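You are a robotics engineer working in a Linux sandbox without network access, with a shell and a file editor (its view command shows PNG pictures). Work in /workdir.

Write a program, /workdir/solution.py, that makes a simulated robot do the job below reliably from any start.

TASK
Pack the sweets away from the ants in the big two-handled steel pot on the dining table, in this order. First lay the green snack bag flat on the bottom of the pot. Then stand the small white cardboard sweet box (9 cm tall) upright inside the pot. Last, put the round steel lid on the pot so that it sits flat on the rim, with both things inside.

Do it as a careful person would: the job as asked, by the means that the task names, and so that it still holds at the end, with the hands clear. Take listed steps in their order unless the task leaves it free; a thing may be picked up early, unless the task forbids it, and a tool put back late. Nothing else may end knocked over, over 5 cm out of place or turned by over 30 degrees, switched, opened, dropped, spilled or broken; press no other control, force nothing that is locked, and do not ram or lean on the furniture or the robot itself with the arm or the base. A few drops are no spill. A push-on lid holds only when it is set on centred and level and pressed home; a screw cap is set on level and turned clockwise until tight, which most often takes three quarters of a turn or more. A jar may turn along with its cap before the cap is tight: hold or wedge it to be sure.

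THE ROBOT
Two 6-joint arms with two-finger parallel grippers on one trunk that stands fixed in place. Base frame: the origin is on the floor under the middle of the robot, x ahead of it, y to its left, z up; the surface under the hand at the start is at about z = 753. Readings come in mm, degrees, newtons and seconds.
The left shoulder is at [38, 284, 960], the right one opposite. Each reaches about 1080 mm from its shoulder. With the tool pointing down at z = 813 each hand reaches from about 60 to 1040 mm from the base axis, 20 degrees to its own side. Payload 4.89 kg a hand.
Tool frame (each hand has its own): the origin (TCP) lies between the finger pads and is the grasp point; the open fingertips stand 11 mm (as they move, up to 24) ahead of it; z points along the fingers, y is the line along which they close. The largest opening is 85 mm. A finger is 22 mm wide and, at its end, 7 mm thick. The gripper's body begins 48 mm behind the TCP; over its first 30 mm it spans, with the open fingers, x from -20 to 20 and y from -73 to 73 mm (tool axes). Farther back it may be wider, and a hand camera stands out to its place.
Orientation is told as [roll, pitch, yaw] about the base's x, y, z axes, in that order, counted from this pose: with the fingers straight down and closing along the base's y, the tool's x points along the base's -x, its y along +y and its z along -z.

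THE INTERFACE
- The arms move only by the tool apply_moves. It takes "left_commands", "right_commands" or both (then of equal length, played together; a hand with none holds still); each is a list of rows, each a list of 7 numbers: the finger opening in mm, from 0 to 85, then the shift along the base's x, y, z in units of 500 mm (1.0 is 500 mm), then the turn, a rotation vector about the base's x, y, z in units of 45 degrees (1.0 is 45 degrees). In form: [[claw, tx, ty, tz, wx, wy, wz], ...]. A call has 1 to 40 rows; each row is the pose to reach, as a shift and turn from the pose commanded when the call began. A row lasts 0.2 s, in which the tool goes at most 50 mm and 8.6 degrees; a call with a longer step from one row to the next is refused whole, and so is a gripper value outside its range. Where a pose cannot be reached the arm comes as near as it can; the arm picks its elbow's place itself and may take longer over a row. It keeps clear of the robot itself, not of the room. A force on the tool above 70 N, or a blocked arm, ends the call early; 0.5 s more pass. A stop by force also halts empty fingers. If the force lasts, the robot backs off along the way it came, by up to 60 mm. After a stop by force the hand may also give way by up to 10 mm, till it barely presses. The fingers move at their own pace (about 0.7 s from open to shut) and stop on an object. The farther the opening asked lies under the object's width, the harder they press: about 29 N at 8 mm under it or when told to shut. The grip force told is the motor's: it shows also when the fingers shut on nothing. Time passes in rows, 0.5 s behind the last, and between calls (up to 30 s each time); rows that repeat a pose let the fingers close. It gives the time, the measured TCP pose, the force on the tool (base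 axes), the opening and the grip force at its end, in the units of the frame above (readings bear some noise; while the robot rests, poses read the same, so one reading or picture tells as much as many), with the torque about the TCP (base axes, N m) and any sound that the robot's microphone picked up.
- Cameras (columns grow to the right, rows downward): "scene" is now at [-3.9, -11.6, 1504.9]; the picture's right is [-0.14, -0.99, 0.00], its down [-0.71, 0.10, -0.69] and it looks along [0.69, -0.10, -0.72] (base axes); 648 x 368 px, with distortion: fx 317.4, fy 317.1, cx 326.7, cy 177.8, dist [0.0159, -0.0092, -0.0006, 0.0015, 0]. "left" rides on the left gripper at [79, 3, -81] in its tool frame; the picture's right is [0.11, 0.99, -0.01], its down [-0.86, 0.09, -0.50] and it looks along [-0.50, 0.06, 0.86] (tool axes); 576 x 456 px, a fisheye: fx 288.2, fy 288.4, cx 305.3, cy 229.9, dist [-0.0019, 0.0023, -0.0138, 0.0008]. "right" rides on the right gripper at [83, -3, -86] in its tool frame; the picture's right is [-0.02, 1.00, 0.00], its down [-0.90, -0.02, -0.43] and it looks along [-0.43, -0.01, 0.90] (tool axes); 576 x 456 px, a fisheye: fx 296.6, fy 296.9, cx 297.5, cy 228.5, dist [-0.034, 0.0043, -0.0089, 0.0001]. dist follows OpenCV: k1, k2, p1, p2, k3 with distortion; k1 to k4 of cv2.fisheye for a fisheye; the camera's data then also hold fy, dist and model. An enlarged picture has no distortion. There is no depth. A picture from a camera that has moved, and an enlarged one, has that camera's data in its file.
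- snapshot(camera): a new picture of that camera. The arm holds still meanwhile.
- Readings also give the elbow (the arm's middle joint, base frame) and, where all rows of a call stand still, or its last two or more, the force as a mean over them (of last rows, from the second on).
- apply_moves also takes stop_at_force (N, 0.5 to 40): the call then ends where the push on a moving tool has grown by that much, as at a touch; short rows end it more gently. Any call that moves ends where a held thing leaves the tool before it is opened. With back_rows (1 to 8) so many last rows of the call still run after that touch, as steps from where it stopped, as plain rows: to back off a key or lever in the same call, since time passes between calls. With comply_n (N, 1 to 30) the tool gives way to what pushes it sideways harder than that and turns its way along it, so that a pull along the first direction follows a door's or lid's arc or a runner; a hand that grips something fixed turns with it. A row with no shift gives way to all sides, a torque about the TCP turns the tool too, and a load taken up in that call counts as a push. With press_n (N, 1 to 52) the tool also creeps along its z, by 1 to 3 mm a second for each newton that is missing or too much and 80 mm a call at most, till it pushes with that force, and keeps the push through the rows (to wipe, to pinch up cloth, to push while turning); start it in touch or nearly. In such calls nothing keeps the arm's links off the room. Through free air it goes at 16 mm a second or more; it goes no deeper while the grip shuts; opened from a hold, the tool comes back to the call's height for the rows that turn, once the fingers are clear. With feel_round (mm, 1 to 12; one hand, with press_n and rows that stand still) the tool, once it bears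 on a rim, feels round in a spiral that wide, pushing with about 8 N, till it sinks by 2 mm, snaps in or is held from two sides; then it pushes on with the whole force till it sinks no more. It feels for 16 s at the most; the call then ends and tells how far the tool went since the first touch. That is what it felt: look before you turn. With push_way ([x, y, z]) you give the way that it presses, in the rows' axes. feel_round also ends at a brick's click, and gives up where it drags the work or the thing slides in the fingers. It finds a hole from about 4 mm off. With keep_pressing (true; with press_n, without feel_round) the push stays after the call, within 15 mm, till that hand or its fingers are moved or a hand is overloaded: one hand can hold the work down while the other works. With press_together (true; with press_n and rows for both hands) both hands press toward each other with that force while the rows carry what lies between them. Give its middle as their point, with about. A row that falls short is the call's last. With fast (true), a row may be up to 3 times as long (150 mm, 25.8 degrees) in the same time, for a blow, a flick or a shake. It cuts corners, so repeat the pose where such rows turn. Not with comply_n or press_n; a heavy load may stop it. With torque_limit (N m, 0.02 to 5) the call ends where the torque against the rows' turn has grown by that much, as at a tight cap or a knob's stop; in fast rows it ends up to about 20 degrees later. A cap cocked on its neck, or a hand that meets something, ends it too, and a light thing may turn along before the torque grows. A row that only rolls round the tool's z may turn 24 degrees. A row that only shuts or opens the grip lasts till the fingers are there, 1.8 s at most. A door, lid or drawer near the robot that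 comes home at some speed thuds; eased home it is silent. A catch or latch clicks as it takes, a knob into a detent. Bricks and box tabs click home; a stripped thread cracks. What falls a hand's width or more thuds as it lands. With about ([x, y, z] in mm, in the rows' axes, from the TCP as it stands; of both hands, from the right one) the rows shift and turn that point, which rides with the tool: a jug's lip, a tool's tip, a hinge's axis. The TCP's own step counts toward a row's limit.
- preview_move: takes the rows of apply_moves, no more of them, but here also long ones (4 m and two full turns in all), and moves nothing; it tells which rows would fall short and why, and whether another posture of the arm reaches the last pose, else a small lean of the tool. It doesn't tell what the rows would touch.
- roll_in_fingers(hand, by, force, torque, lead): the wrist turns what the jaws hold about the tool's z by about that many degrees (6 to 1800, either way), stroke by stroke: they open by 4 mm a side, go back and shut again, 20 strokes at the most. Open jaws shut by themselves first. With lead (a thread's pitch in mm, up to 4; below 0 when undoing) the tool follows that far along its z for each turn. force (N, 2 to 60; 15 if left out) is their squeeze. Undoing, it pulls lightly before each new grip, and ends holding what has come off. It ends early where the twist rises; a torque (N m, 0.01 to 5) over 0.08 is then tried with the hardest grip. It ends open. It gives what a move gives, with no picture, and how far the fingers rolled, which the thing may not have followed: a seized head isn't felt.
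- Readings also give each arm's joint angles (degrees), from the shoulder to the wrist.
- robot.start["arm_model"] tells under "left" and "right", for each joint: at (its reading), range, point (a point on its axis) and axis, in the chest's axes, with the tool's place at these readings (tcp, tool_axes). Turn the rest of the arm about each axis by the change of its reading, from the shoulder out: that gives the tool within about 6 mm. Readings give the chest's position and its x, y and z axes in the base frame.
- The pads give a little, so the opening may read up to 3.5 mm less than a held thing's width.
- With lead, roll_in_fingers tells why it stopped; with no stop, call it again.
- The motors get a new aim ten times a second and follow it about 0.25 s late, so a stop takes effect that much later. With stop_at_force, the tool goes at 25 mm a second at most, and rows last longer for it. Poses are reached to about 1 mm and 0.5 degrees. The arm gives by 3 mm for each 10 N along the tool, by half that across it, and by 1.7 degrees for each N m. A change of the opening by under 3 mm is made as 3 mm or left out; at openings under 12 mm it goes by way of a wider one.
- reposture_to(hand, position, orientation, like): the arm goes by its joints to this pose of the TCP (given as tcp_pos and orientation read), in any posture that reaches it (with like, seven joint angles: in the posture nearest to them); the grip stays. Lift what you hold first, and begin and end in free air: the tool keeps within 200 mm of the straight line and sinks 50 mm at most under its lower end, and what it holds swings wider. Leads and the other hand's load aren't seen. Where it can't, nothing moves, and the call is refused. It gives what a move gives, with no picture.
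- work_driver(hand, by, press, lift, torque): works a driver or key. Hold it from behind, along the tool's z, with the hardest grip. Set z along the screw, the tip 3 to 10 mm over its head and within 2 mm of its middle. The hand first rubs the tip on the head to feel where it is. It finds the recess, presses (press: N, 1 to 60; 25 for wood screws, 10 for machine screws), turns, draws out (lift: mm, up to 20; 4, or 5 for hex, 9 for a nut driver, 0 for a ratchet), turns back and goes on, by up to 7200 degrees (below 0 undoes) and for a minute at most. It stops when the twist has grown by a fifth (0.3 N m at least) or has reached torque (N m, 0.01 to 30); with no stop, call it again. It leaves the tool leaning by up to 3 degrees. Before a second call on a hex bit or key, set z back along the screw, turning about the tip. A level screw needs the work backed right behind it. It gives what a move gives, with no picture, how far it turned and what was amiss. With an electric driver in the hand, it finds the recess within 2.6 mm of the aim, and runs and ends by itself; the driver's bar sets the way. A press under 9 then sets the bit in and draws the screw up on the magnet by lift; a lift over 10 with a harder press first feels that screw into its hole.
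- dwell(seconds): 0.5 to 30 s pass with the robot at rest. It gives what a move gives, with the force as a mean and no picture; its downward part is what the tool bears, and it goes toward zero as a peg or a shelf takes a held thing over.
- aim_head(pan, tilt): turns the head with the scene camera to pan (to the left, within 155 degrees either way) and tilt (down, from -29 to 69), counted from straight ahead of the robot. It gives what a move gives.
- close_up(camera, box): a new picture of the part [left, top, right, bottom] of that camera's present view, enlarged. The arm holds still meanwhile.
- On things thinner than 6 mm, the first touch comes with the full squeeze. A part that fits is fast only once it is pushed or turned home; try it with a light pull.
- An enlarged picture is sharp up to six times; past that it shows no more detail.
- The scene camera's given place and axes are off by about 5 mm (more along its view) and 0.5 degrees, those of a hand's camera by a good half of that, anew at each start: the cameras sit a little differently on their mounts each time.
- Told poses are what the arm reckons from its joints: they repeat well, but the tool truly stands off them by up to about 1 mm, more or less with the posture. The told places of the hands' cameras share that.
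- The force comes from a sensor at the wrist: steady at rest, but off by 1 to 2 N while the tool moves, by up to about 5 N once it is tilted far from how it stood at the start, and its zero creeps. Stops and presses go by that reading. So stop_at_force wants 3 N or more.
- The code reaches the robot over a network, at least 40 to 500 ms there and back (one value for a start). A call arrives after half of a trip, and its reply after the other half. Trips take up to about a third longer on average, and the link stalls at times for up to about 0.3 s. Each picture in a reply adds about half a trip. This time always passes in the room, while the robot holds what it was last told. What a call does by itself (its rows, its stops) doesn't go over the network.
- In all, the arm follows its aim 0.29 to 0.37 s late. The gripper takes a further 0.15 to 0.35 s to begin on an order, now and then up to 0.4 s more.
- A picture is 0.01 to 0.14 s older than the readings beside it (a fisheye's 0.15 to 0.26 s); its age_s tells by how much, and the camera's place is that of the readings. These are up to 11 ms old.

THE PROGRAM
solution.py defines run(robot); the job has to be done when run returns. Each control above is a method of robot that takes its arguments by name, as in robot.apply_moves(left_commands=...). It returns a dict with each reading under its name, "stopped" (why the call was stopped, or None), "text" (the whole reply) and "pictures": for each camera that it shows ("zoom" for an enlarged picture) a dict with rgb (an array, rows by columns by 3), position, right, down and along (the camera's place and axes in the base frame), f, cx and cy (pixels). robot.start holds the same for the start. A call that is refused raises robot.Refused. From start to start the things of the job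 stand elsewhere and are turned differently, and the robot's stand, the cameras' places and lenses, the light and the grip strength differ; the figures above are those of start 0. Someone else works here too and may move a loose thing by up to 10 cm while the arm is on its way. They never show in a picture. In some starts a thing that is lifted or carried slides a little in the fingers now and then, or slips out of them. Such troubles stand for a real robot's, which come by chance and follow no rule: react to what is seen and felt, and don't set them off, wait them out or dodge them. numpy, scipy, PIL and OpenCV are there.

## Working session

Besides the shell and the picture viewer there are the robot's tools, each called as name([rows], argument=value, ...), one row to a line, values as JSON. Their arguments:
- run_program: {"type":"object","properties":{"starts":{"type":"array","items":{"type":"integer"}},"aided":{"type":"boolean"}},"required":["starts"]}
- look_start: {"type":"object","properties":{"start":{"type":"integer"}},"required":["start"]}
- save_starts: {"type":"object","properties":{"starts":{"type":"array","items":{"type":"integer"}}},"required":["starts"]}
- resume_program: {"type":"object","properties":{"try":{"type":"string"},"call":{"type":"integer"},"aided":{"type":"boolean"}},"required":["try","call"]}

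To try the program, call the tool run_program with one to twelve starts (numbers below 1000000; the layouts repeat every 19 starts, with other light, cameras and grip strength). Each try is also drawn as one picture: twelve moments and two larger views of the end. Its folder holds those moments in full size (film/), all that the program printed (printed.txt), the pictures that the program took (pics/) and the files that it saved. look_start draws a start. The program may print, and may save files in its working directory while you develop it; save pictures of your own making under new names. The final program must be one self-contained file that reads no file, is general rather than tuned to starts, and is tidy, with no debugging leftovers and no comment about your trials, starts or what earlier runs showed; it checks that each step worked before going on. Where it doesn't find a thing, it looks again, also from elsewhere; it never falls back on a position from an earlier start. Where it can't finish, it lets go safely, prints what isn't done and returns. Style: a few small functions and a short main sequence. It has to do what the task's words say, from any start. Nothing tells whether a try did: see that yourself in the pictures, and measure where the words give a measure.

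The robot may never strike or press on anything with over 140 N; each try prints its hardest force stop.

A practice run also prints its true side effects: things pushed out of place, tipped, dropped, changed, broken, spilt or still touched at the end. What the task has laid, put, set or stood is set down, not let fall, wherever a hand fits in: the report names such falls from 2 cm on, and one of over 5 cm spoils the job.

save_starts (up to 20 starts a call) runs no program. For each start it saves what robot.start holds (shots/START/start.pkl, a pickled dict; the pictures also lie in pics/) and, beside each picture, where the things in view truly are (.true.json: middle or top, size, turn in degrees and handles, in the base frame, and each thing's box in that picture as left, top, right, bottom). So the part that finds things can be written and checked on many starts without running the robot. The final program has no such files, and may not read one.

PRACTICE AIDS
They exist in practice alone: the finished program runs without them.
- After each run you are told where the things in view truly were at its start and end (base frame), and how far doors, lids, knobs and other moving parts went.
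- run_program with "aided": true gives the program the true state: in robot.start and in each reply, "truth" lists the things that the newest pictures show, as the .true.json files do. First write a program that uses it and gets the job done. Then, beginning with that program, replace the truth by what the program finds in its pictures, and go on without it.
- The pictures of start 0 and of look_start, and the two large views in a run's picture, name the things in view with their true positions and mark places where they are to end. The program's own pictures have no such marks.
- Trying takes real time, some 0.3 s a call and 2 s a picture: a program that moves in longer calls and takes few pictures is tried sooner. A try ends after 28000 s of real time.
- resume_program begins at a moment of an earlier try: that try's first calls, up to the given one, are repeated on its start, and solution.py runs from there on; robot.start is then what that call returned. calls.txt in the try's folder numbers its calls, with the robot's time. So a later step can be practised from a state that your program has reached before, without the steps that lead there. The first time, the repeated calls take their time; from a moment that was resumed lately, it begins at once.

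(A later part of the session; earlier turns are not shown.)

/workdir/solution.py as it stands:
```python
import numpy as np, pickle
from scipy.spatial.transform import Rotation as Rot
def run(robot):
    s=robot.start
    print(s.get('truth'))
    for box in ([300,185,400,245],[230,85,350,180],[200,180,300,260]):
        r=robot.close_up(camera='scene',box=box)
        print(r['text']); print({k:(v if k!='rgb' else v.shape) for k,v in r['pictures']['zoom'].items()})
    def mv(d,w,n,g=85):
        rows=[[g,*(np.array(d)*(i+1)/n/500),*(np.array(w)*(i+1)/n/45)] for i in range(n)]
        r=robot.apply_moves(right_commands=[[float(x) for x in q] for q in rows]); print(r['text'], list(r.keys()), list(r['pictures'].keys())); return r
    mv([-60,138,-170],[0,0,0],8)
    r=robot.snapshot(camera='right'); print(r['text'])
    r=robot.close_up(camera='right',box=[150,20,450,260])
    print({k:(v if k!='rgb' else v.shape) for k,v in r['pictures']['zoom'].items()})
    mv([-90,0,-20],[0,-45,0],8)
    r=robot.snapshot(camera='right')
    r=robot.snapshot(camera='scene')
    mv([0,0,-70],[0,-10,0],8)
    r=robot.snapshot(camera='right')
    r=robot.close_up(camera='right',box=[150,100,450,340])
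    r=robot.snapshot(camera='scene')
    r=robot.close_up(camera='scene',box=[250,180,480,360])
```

```bash
cd /workdir && ls -R runs/002_start0 | head -60; cat runs/002_start0/calls.txt; grep -n "position'" runs/002_start0/printed.txt | cut -c1-400; sed -n 2,8p runs/002_start0/printed.txt | cut -c1-300
```

```text
runs/002_start0:
calls.txt
film
film.png
pics
printed.txt
solution.py

runs/002_start0/film:
00_0s.png
01_0s.png
02_6s.png
03_6s.png
04_6s.png
05_6s.png
06_6s.png
07_9s.png
08_9s.png
09_9s.png
10_10s.png
11_10s.png

runs/002_start0/pics:
000_left.json
000_left.png
000_right.json
000_right.png
000_scene.json
000_scene.png
001_zoom.json
001_zoom.png
002_zoom.json
002_zoom.png
003_zoom.json
003_zoom.png
005_right.json
005_right.png
006_zoom.json
006_zoom.png
009_right.json
009_right.png
010_scene.json
010_scene.png
012_right.json
012_right.png
013_zoom.json
013_zoom.png
014_scene.json
014_scene.png
015_zoom.json
015_zoom.png
1 0.1 s close_up
2 0.3 s close_up
3 0.5 s close_up
4 3.0 s apply_moves
5 3.1 s snapshot
6 3.3 s close_up
7 5.8 s apply_moves
8 6.0 s snapshot
9 6.2 s snapshot
10 8.8 s apply_moves
11 8.9 s snapshot
12 9.1 s close_up
13 9.3 s snapshot
14 9.5 s close_up
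3:{'position': array([  -3.9,  -11.5, 1504.9]), 'right': array([-0.1396, -0.9902,  0.    ]), 'down': array([-0.7134,  0.1006, -0.6935]), 'along': array([ 0.6867, -0.0968, -0.7204]), 'f': 1966.2, 'cx': 180.1, 'cy': -44.7, 'age_s': 0.035, 'rgb': (372, 648, 3)}
5:{'position': array([  -3.9,  -11.5, 1504.9]), 'right': array([-0.1396, -0.9902,  0.    ]), 'down': array([-0.7134,  0.1006, -0.6935]), 'along': array([ 0.6867, -0.0968, -0.7204]), 'f': 1243.5, 'cx': 467.9, 'cy': 363.3, 'age_s': 0.045, 'rgb': (372, 648, 3)}
7:{'position': array([  -3.9,  -11.6, 1504.9]), 'right': array([-0.1396, -0.9902,  0.    ]), 'down': array([-0.7134,  0.1006, -0.6935]), 'along': array([ 0.6867, -0.0968, -0.7204]), 'f': 1476.2, 'cx': 680.6, 'cy': -10.5, 'age_s': 0.044, 'rgb': (372, 648, 3)}
28:head pan, tilt: [-8.0, 46.1] ['stopped', 'text', 't', 'left_tcp_pos', 'left_orientation', 'left_ft_force', 'left_moment', 'left_width', 'left_finger_force', 'left_joint angles', 'left_elbow', 'right_tcp_pos', 'right_orientation', 'right_ft_force', 'right_moment', 'right_width', 'right_finger_force', 'right_joint angles', 'right_elbow', "right joints allow a turn about the tool's z of", 'chest p
30:{'position': array([ 405.1, -124.1, 1003.7]), 'right': array([0.023 , 0.9997, 0.001 ]), 'down': array([ 0.9008, -0.0212,  0.4338]), 'along': array([ 0.4337, -0.0091, -0.901 ]), 'f': 398.4, 'cx': 281.4, 'cy': 465.3, 'age_s': 0.218, 'rgb': (576, 576, 3)}
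51:head pan, tilt: [-8.0, 46.1] ['stopped', 'text', 't', 'left_tcp_pos', 'left_orientation', 'left_ft_force', 'left_moment', 'left_width', 'left_finger_force', 'left_joint angles', 'left_elbow', 'right_tcp_pos', 'right_orientation', 'right_ft_force', 'right_moment', 'right_width', 'right_finger_force', 'right_joint angles', 'right_elbow', "right joints allow a turn about the tool's z of", 'chest p
72:head pan, tilt: [-8.0, 46.1] ['stopped', 'text', 't', 'left_tcp_pos', 'left_orientation', 'left_ft_force', 'left_moment', 'left_width', 'left_finger_force', 'left_joint angles', 'left_elbow', 'right_tcp_pos', 'right_orientation', 'right_ft_force', 'right_moment', 'right_width', 'right_finger_force', 'right_joint angles', 'right_elbow', "right joints allow a turn about the tool's z of", 'chest p
6.19 times; it has an f, cx and cy of its own
{'position': array([  -3.9,  -11.5, 1504.9]), 'right': array([-0.1396, -0.9902,  0.    ]), 'down': array([-0.7134,  0.1006, -0.6935]), 'along': array([ 0.6867, -0.0968, -0.7204]), 'f': 1966.2, 'cx': 180.1, 'cy': -44.7, 'age_s': 0.035, 'rgb': (372, 648, 3)}
3.92 times; it has an f, cx and cy of its own
{'position': array([  -3.9,  -11.5, 1504.9]), 'right': array([-0.1396, -0.9902,  0.    ]), 'down': array([-0.7134,  0.1006, -0.6935]), 'along': array([ 0.6867, -0.0968, -0.7204]), 'f': 1243.5, 'cx': 467.9, 'cy': 363.3, 'age_s': 0.045, 'rgb': (372, 648, 3)}
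4.65 times; it has an f, cx and cy of its own
{'position': array([  -3.9,  -11.6, 1504.9]), 'right': array([-0.1396, -0.9902,  0.    ]), 'down': array([-0.7134,  0.1006, -0.6935]), 'along': array([ 0.6867, -0.0968, -0.7204]), 'f': 1476.2, 'cx': 680.6, 'cy': -10.5, 'age_s': 0.044, 'rgb': (372, 648, 3)}
t: 3.0
```

View /workdir/runs/002_start0/film.png

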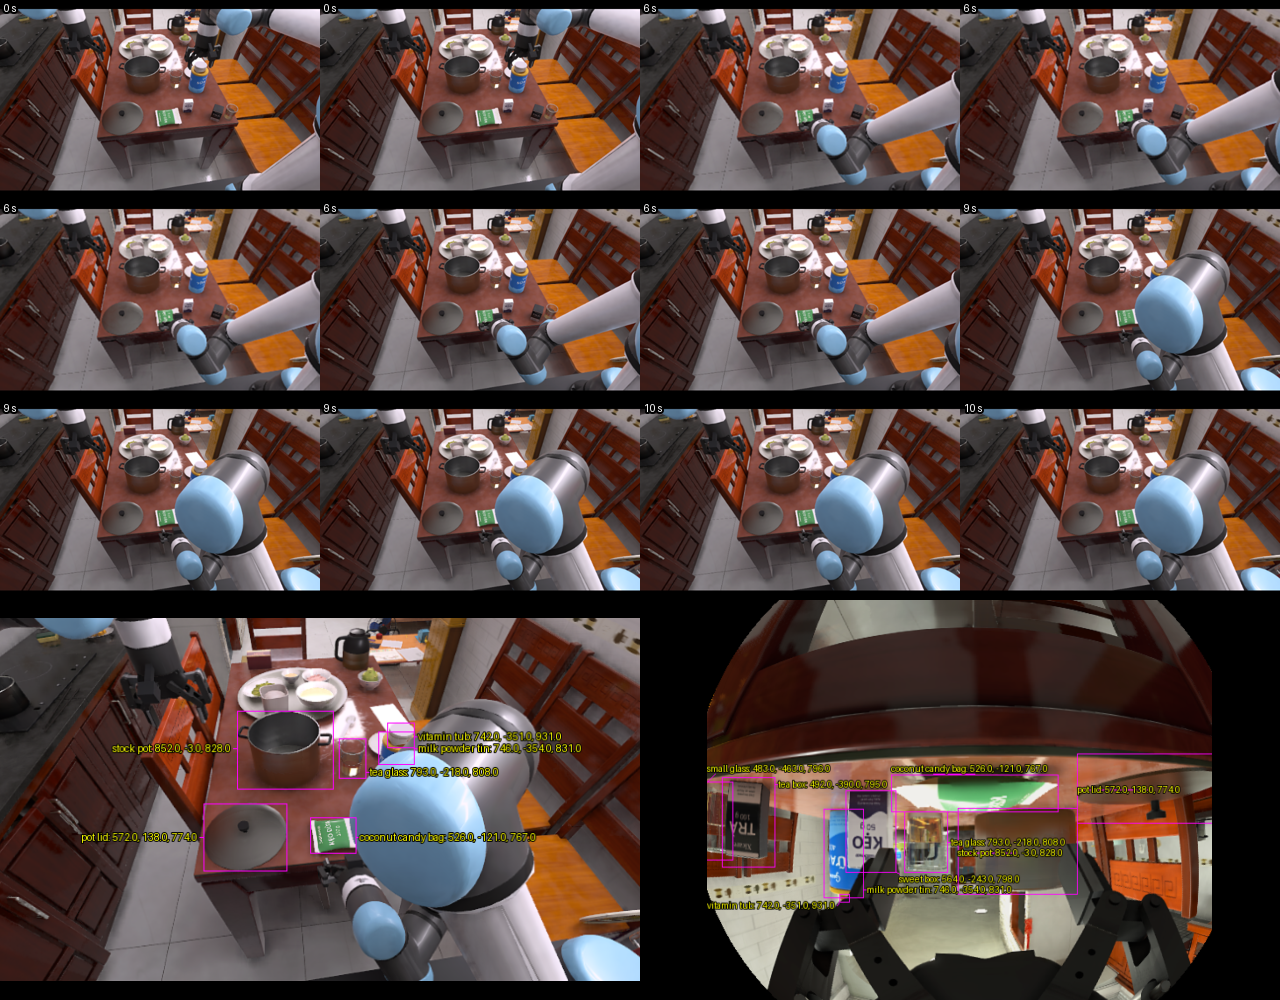

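```bash
cd /workdir && cat > dev/mont.py <<'E'
import sys,numpy as np
from PIL import Image, ImageDraw
# usage: mont.py out cols cellw files...
out=sys.argv[1]; cols=int(sys.argv[2]); w=int(sys.argv[3]); fs=sys.argv[4:]
ims=[Image.open(f).convert('RGB') for f in fs]
ims=[i.resize((w,int(i.height*w/i.width)),Image.LANCZOS) for i in ims]
rows=[ims[i:i+cols] for i in range(0,len(ims),cols)]
H=[max(i.height for i in r) for r in rows]
M=Image.new('RGB',(cols*w,sum(H)));y=0;k=0
for r,h in zip(rows,H):
    for j,i in enumerate(r):
        M.paste(i,(j*w,y)); p=fs[k].split('/'); ImageDraw.Draw(M).text((j*w+2,y+2),(p[1][-12:]+' ' if len(p)>2 else '')+p[-1][:-4],fill=(255,255,0));k+=1
    y+=h
M.save(out)
E
P=runs/002_start0/pics; python3 dev/mont.py dev/v.png 2 600 $P/001_zoom.png $P/002_zoom.png $P/003_zoom.png $P/015_zoom.png $P/006_zoom.png $P/013_zoom.png
```

```text
(no output)
```

View /workdir/dev/v.png

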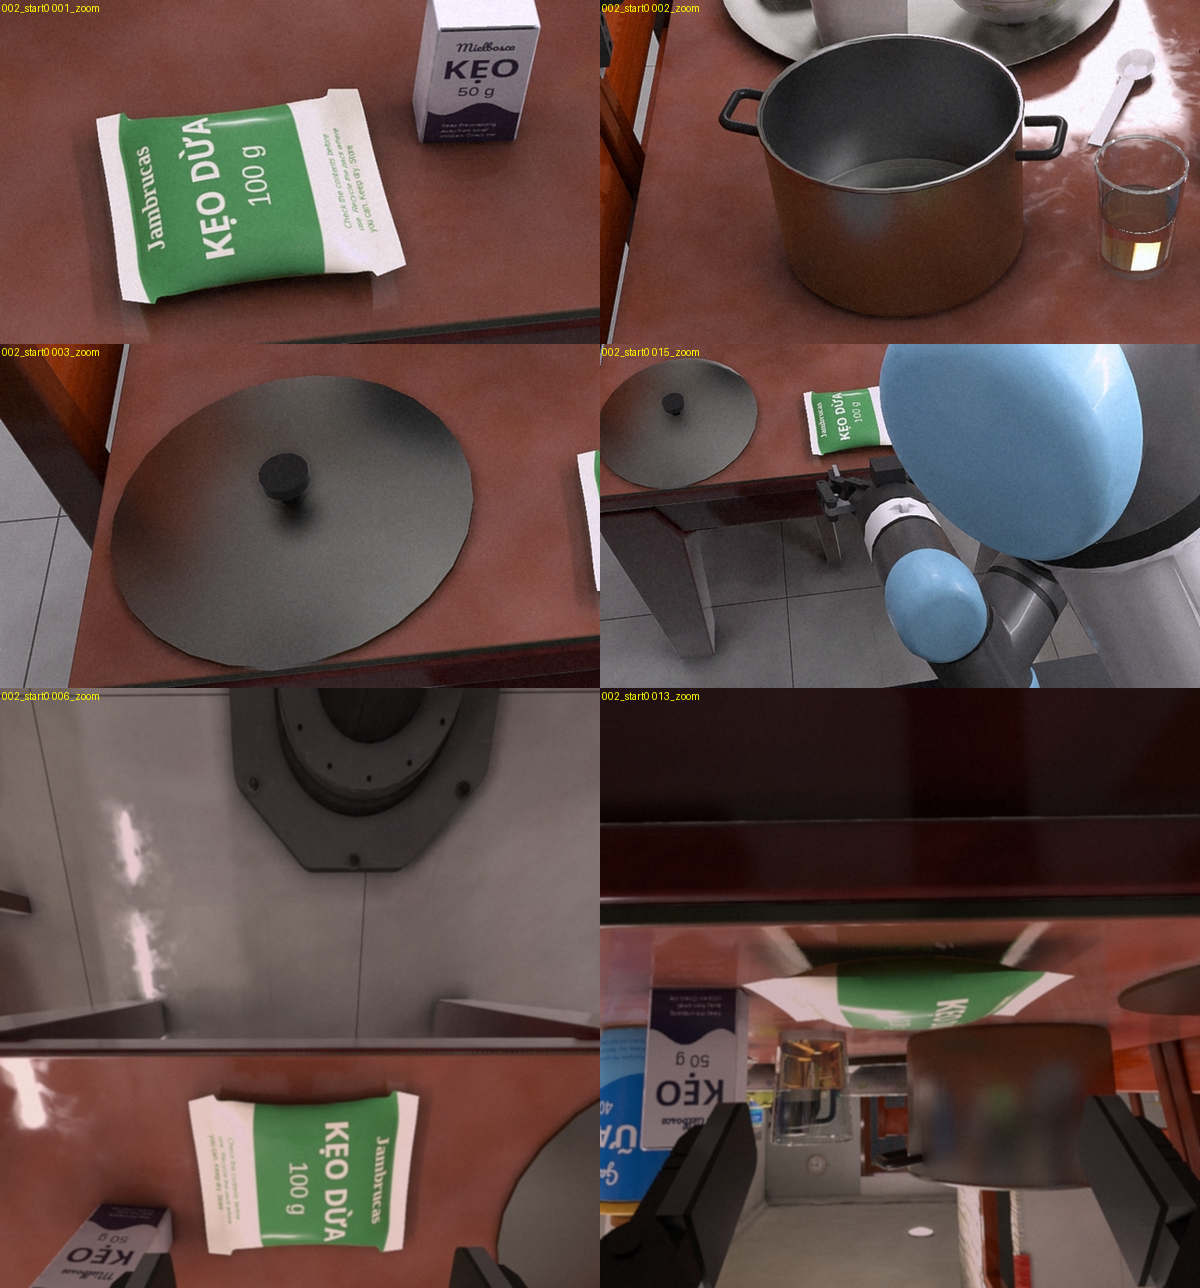

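```bash
cd /workdir && cat > dev/lib.py <<'E'
import numpy as np, cv2
from scipy.spatial.transform import Rotation as Rot
DOWN=np.diag([-1.,1.,-1.])
def rot(r=0,p=0,y=0): return Rot.from_euler('xyz',[r,p,y],degrees=True)
class Rig:
    def __init__(s,robot): s.robot=robot; s.r=robot.start; s.T={}; s.up(robot.start)
    def up(s,r):
        for t in r.get('truth') or []: s.T[t['name']]=t
        if 'left_tcp_pos' in r: s.r=r
        return r
    def pos(s,h): return np.array(s.r[h+'_tcp_pos'])
    def ori(s,h): return rot(*s.r[h+'_orientation'])
    def go(s,h,p=None,o=None,g=85,step=35,n=1,hold=0,**kw):
        d=np.zeros(3) if p is None else np.array(p,float)-s.pos(h)
        w=np.zeros(3) if o is None else (o*s.ori(h).inv()).as_rotvec(degrees=True)
        n=int(max(n,np.ceil(np.linalg.norm(d)/step),np.ceil(np.linalg.norm(w)/7.5)))
        rows=[[float(x) for x in [g,*(d*(i+1)/n/500),*(w*(i+1)/n/45)]] for i in range(n)]
        rows+= [rows[-1]]*hold
        r=s.up(s.robot.apply_moves(**{h+'_commands':rows},**kw))
        print(h[0],'t',r['t'],r[h+'_tcp_pos'],r[h+'_orientation'],'F',r[h+'_ft_force'],'w',r[h+'_width'],'ff',r[h+'_finger_force'],r['stopped'] or '',[ (k,r[k]) for k in r if 'sound' in k or 'mean' in k] or '')
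        return r
    def zoom(s,cam,P,half):
        r=s.up(s.robot.snapshot(camera=cam)); c=r['pictures'][cam]
        u=proj(c,np.array([P],float))[0]; k=half*c['f']/np.linalg.norm(np.array(P)-c['position'])
        H,W=c['rgb'].shape[:2]
        b=[int(max(0,u[0]-k)),int(max(0,u[1]-k*.7)),int(min(W,u[0]+k)),int(min(H,u[1]+k*.7))]
        return s.up(s.robot.close_up(camera=cam,box=b))['pictures']['zoom']
    def bag(s):
        t=s.T['coconut candy bag']; print('   bag',t['centre'],t['corners'],t['top_z'])
def proj(c,P):
    q=(P-c['position'])@np.array([c['right'],c['down'],c['along']]).T
    m=c.get('model'); d=c.get('dist')
    if m=='fisheye':
        r=np.hypot(q[:,0],q[:,1])+1e-9; t=np.arctan2(r,q[:,2]); td=t*(1+d[0]*t**2+d[1]*t**4+d[2]*t**6+d[3]*t**8)
        x,y=q[:,0]/r*td,q[:,1]/r*td
    else:
        x,y=q[:,0]/q[:,2],q[:,1]/q[:,2]
        if m=='radial':
            r2=x*x+y*y;k=1+d[0]*r2+d[1]*r2**2+d[4]*r2**3
            x,y=x*k+2*d[2]*x*y+d[3]*(r2+2*x*x),y*k+d[2]*(r2+2*y*y)+2*d[3]*x*y
    return np.stack([c['f']*x+c['cx'],c.get('fy',c['f'])*y+c['cy']],1)
E
cat > dev/e1.py <<'E'
def run(robot):
    R=Rig(robot)
    b=np.array(R.T['coconut candy bag']['centre']); z0=753
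    R.go('left',[b[0],b[1]+190,z0+130],rot(0,-25,-90))
    R.go('right',[b[0],b[1],z0+120],rot(0,0,90))
    R.go('right',[b[0],b[1],z0+45],rot(0,0,90),hold=2)
    for z in (39,35,31,27,23,19):
        r=R.go('right',[b[0],b[1],z0+z],step=2,hold=3)
        if z in(31,23,19): R.zoom('left',b,90); R.bag()
        if r['right_ft_force'][2]>20: break
    for g in (75,65,55):
        R.go('right',g=g,hold=3); R.zoom('left',b,90); R.bag()
    R.go('right',R.pos('right')+[0,0,50],g=g,step=8,hold=3); R.zoom('left',b+[0,0,30],90); R.bag()
    R.zoom('scene',b+[0,0,30],120)
E
cat dev/lib.py dev/e1.py > solution.py
```

```text
(no output)
```

run_program(starts=[0], aided=true)

```text
start 0: the program ran to its end; ended at 32 s after 29 calls; force stops 0; side effects: none; picture: runs/003_start0/film.png
truly, at the start (base frame, mm): coconut candy bag middle [526.0, -121.0, 767.0]; sweet box middle [564.0, -243.0, 798.0], turned -96.0 degrees; pot lid middle [572.0, 138.0, 774.0], turned 72.0 degrees; stock pot middle [852.0, -3.0, 828.0], turned 73.0 degrees; vitamin tub middle [742.0, -351.0, 931.0], turned 133.0 degrees; tea box middle [492.0, -390.0, 795.0], turned 57.0 degrees; milk powder tin middle [746.0, -354.0, 831.0], turned 132.0 degrees; small glass middle [483.0, -463.0, 796.0], turned 76.0 degrees; tea glass middle [793.0, -218.0, 808.0], turned 101.0 degrees
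truly, at the end (base frame, mm): coconut candy bag middle [517.0, -122.0, 771.0]; sweet box middle [564.0, -243.0, 798.0], turned -96.0 degrees; pot lid middle [572.0, 138.0, 774.0], turned 72.0 degrees; stock pot middle [852.0, -3.0, 828.0], turned 73.0 degrees; tea box middle [492.0, -390.0, 795.0], turned 57.0 degrees; tea glass middle [793.0, -218.0, 808.0], turned 101.0 degrees; milk powder tin middle [746.0, -354.0, 831.0], turned 132.0 degrees; vitamin tub middle [742.0, -351.0, 931.0], turned 133.0 degrees; small glass middle [483.0, -463.0, 796.0], turned 76.0 degrees
 ('right_mean force', [0.13, 0.39, 0.05])]
r t 12.8 [526.2, -120.6, 787.9] [-0.1, 0.2, 90.1] F [-0.2, 0.2, 0.1] w 85.1 ff 0.1  [('left_mean force', [-1.28, 0.59, 1.01]), ('right_mean force', [-0.11, 0.26, 0.17])]
r t 14.6 [526.2, -121.6, 784.2] [-0.1, 0.2, 90.1] F [0.1, 0.4, 0.2] w 85.1 ff 0.0  [('left_mean force', [-1.31, 0.59, 1.02]), ('right_mean force', [0.2, 0.47, 0.03])]
   bag [526.0, -121.0, 766.0] [[470.0, -54.0, 768.0], [473.0, -190.0, 770.0], [582.0, -187.0, 770.0], [579.0, -52.0, 768.0]] 781.0
r t 17.0 [526.0, -120.9, 779.9] [-0.1, 0.2, 90.1] F [0.4, 0.1, -0.1] w 85.1 ff 0.1  [('left_mean force', [-1.36, 0.61, 1.08]), ('right_mean force', [0.24, 0.17, 0.0])]
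r t 18.9 [526.0, -121.0, 776.3] [-0.1, 0.2, 90.1] F [0.1, 0.2, 0.5] w 85.1 ff 0.0  [('left_mean force', [-1.38, 0.56, 0.99]), ('right_mean force', [-0.04, 0.45, 0.55])]
   bag [526.0, -120.0, 765.0] [[470.0, -53.0, 766.0], [473.0, -189.0, 767.0], [581.0, -186.0, 768.0], [578.0, -51.0, 766.0]] 782.0
r t 21.3 [526.0, -120.8, 772.1] [-0.1, 0.2, 90.1] F [0.3, 0.1, 2.3] w 85.1 ff 0.1  [('left_mean force', [-1.37, 0.61, 1.01]), ('right_mean force', [0.27, 0.15, 2.49])]
   bag [526.0, -120.0, 765.0] [[471.0, -54.0, 765.0], [473.0, -188.0, 766.0], [581.0, -186.0, 765.0], [578.0, -52.0, 765.0]] 782.0
r t 23.8 [526.2, -120.4, 773.0] [-0.2, -0.2, 90.1] F [-0.2, 0.5, 3.3] w 76.5 ff 2.7  [('left_mean force', [-1.33, 0.61, 1.0]), ('right_mean force', [0.13, 0.27, 3.28])]
   bag [526.0, -120.0, 766.0] [[470.0, -56.0, 766.0], [473.0, -186.0, 766.0], [582.0, -182.0, 765.0], [578.0, -53.0, 767.0]] 786.0
r t 26.2 [526.1, -120.6, 774.8] [-0.3, -0.3, 90.1] F [0.6, 0.3, 7.9] w 66.6 ff 5.4  [('left_mean force', [-1.32, 0.6, 1.0]), ('right_mean force', [0.41, 0.23, 7.22])]
   bag [525.0, -120.0, 767.0] [[469.0, -59.0, 766.0], [473.0, -184.0, 766.0], [582.0, -179.0, 764.0], [578.0, -56.0, 769.0]] 789.0
r t 28.8 [527.0, -120.2, 776.9] [-0.2, -0.2, 90.0] F [0.1, -0.2, 12.3] w 57.3 ff 6.6  [('left_mean force', [-1.34, 0.55, 1.05]), ('right_mean force', [0.21, 0.23, 11.21])]
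   bag [526.0, -120.0, 767.0] [[466.0, -68.0, 764.0], [475.0, -182.0, 773.0], [585.0, -173.0, 762.0], [576.0, -55.0, 770.0]] 791.0
r t 31.1 [525.8, -120.7, 817.4] [-0.2, -0.1, 90.0] F [-0.3, 0.3, -0.1] w 54.7 ff 0.1 stopped in row 7 (right hand): the held thing left the tool; the commanded pose is now the measured one 
   bag [517.0, -122.0, 771.0] [[450.0, -85.0, 776.0], [474.0, -191.0, 783.0], [581.0, -178.0, 764.0], [549.0, -43.0, 758.0]] 793.0
```

```bash
cd /workdir && P=runs/003_start0/pics; python3 dev/mont.py dev/v.png 3 430 $P/*zoom.png $(ls $P/*_left.png | sed -n 4p)
```

```text
(no output)
```

View /workdir/dev/v.png

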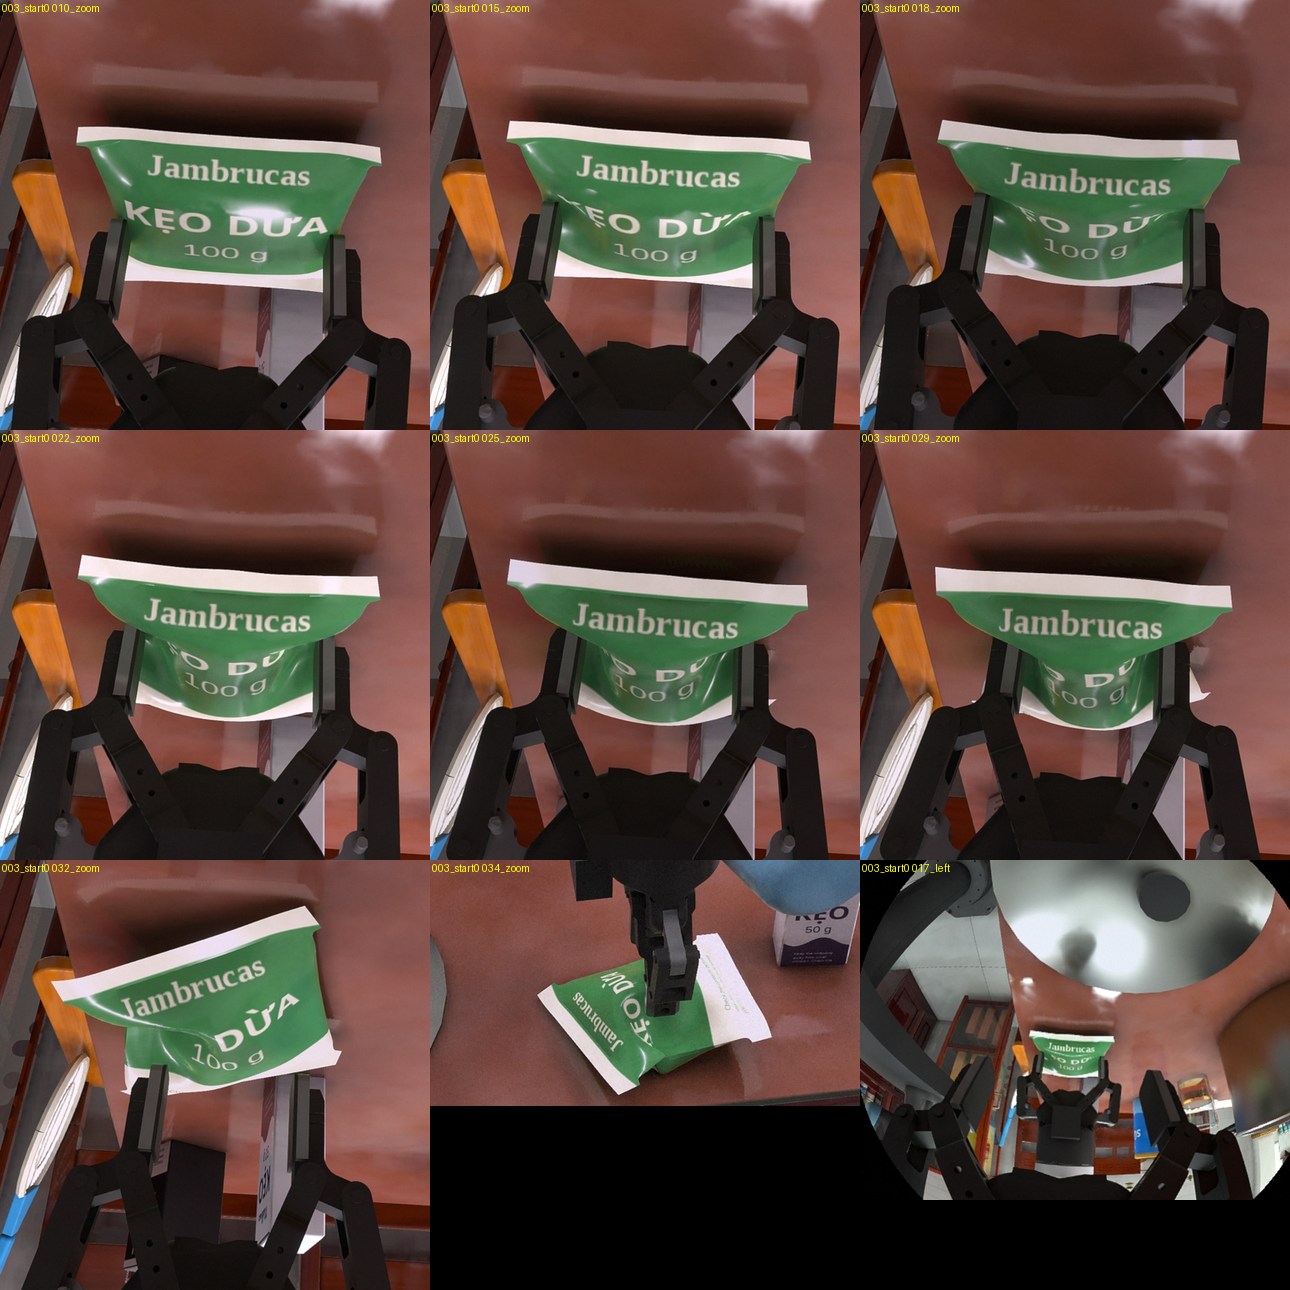

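```bash
cd /workdir && python3 - <<'E' > dev/keys.py
import pickle
print('KEYS=',{s:pickle.load(open(f'shots/{s}/start.pkl','rb'))['left_tcp_pos'] for s in range(19)})
print("def which(robot): return min(KEYS,key=lambda k:np.linalg.norm(np.array(KEYS[k])-robot.start['left_tcp_pos']))")
E
cat > dev/e2.py <<'E'
def tip(w): return float(np.interp(w,[0,20,40,55,65,75,85],[24,23.7,22.3,20,17.8,14.8,11]))
def run(robot):
    R=Rig(robot); k=which(robot)
    V={0:(85,40,0,3),1:(85,20,0,3),2:(85,60,0,0),3:(85,45,7,2),4:(50,0,0,14),5:(85,0,0,3)}[k]
    w0,w1,off,h=V; print('variant',V)
    t=R.T['coconut candy bag']; b=np.array(t['centre']); C=np.array(t['corners']); z0=R.T['stock pot']['foot_top_z'][0]
    e=C[3]-C[0]; a=np.degrees(np.arctan2(e[1],e[0])); e=e/np.linalg.norm(e)
    p=b+off*e
    R.go('left',[b[0],b[1]+210,z0+130],rot(0,-30,-90))
    R.go('right',[p[0],p[1],z0+160],rot(0,0,90+a),g=w0)
    R.go('right',[p[0],p[1],z0+55],rot(0,0,90+a),g=w0,hold=1)
    R.go('right',[p[0],p[1],z0+tip(w0)+h],rot(0,0,90+a),g=w0,step=4,hold=2); R.zoom('left',b,90); R.bag()
    rows=[[float(w),0,0,(tip(w)-tip(w0))/500,0,0,0] for w in np.linspace(w0,w1,int((w0-w1)/5)+1)[1:]]
    R.up(robot.apply_moves(right_commands=rows+rows[-1:]*3))
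    R.go('right',g=w1); R.zoom('left',b,90); R.bag()
    q=R.pos('right')
    R.go('right',q+[0,0,60],g=w1,step=6,hold=3); R.zoom('left',b+[0,0,50],90); R.bag()
    R.up(robot.dwell(seconds=10)); R.go('right',g=w1); R.up(robot.snapshot(camera='scene'));R.bag()
    R.go('right',q+[0,0,6],g=w1,step=6,hold=1)
    R.go('right',g=85,hold=3)
    R.go('right',q+[0,0,80],g=85);R.up(robot.dwell(seconds=3)); R.zoom('left',b,90); R.bag()
E
sed -i "s/,\[ (k,r\[k\]) for k in r if 'sound' in k or 'mean' in k\] or ''/,[(k,r[k]) for k in r if 'sound' in k] or ''/" dev/lib.py
cat dev/lib.py dev/keys.py dev/e2.py > solution.py
```

```text
(no output)
```

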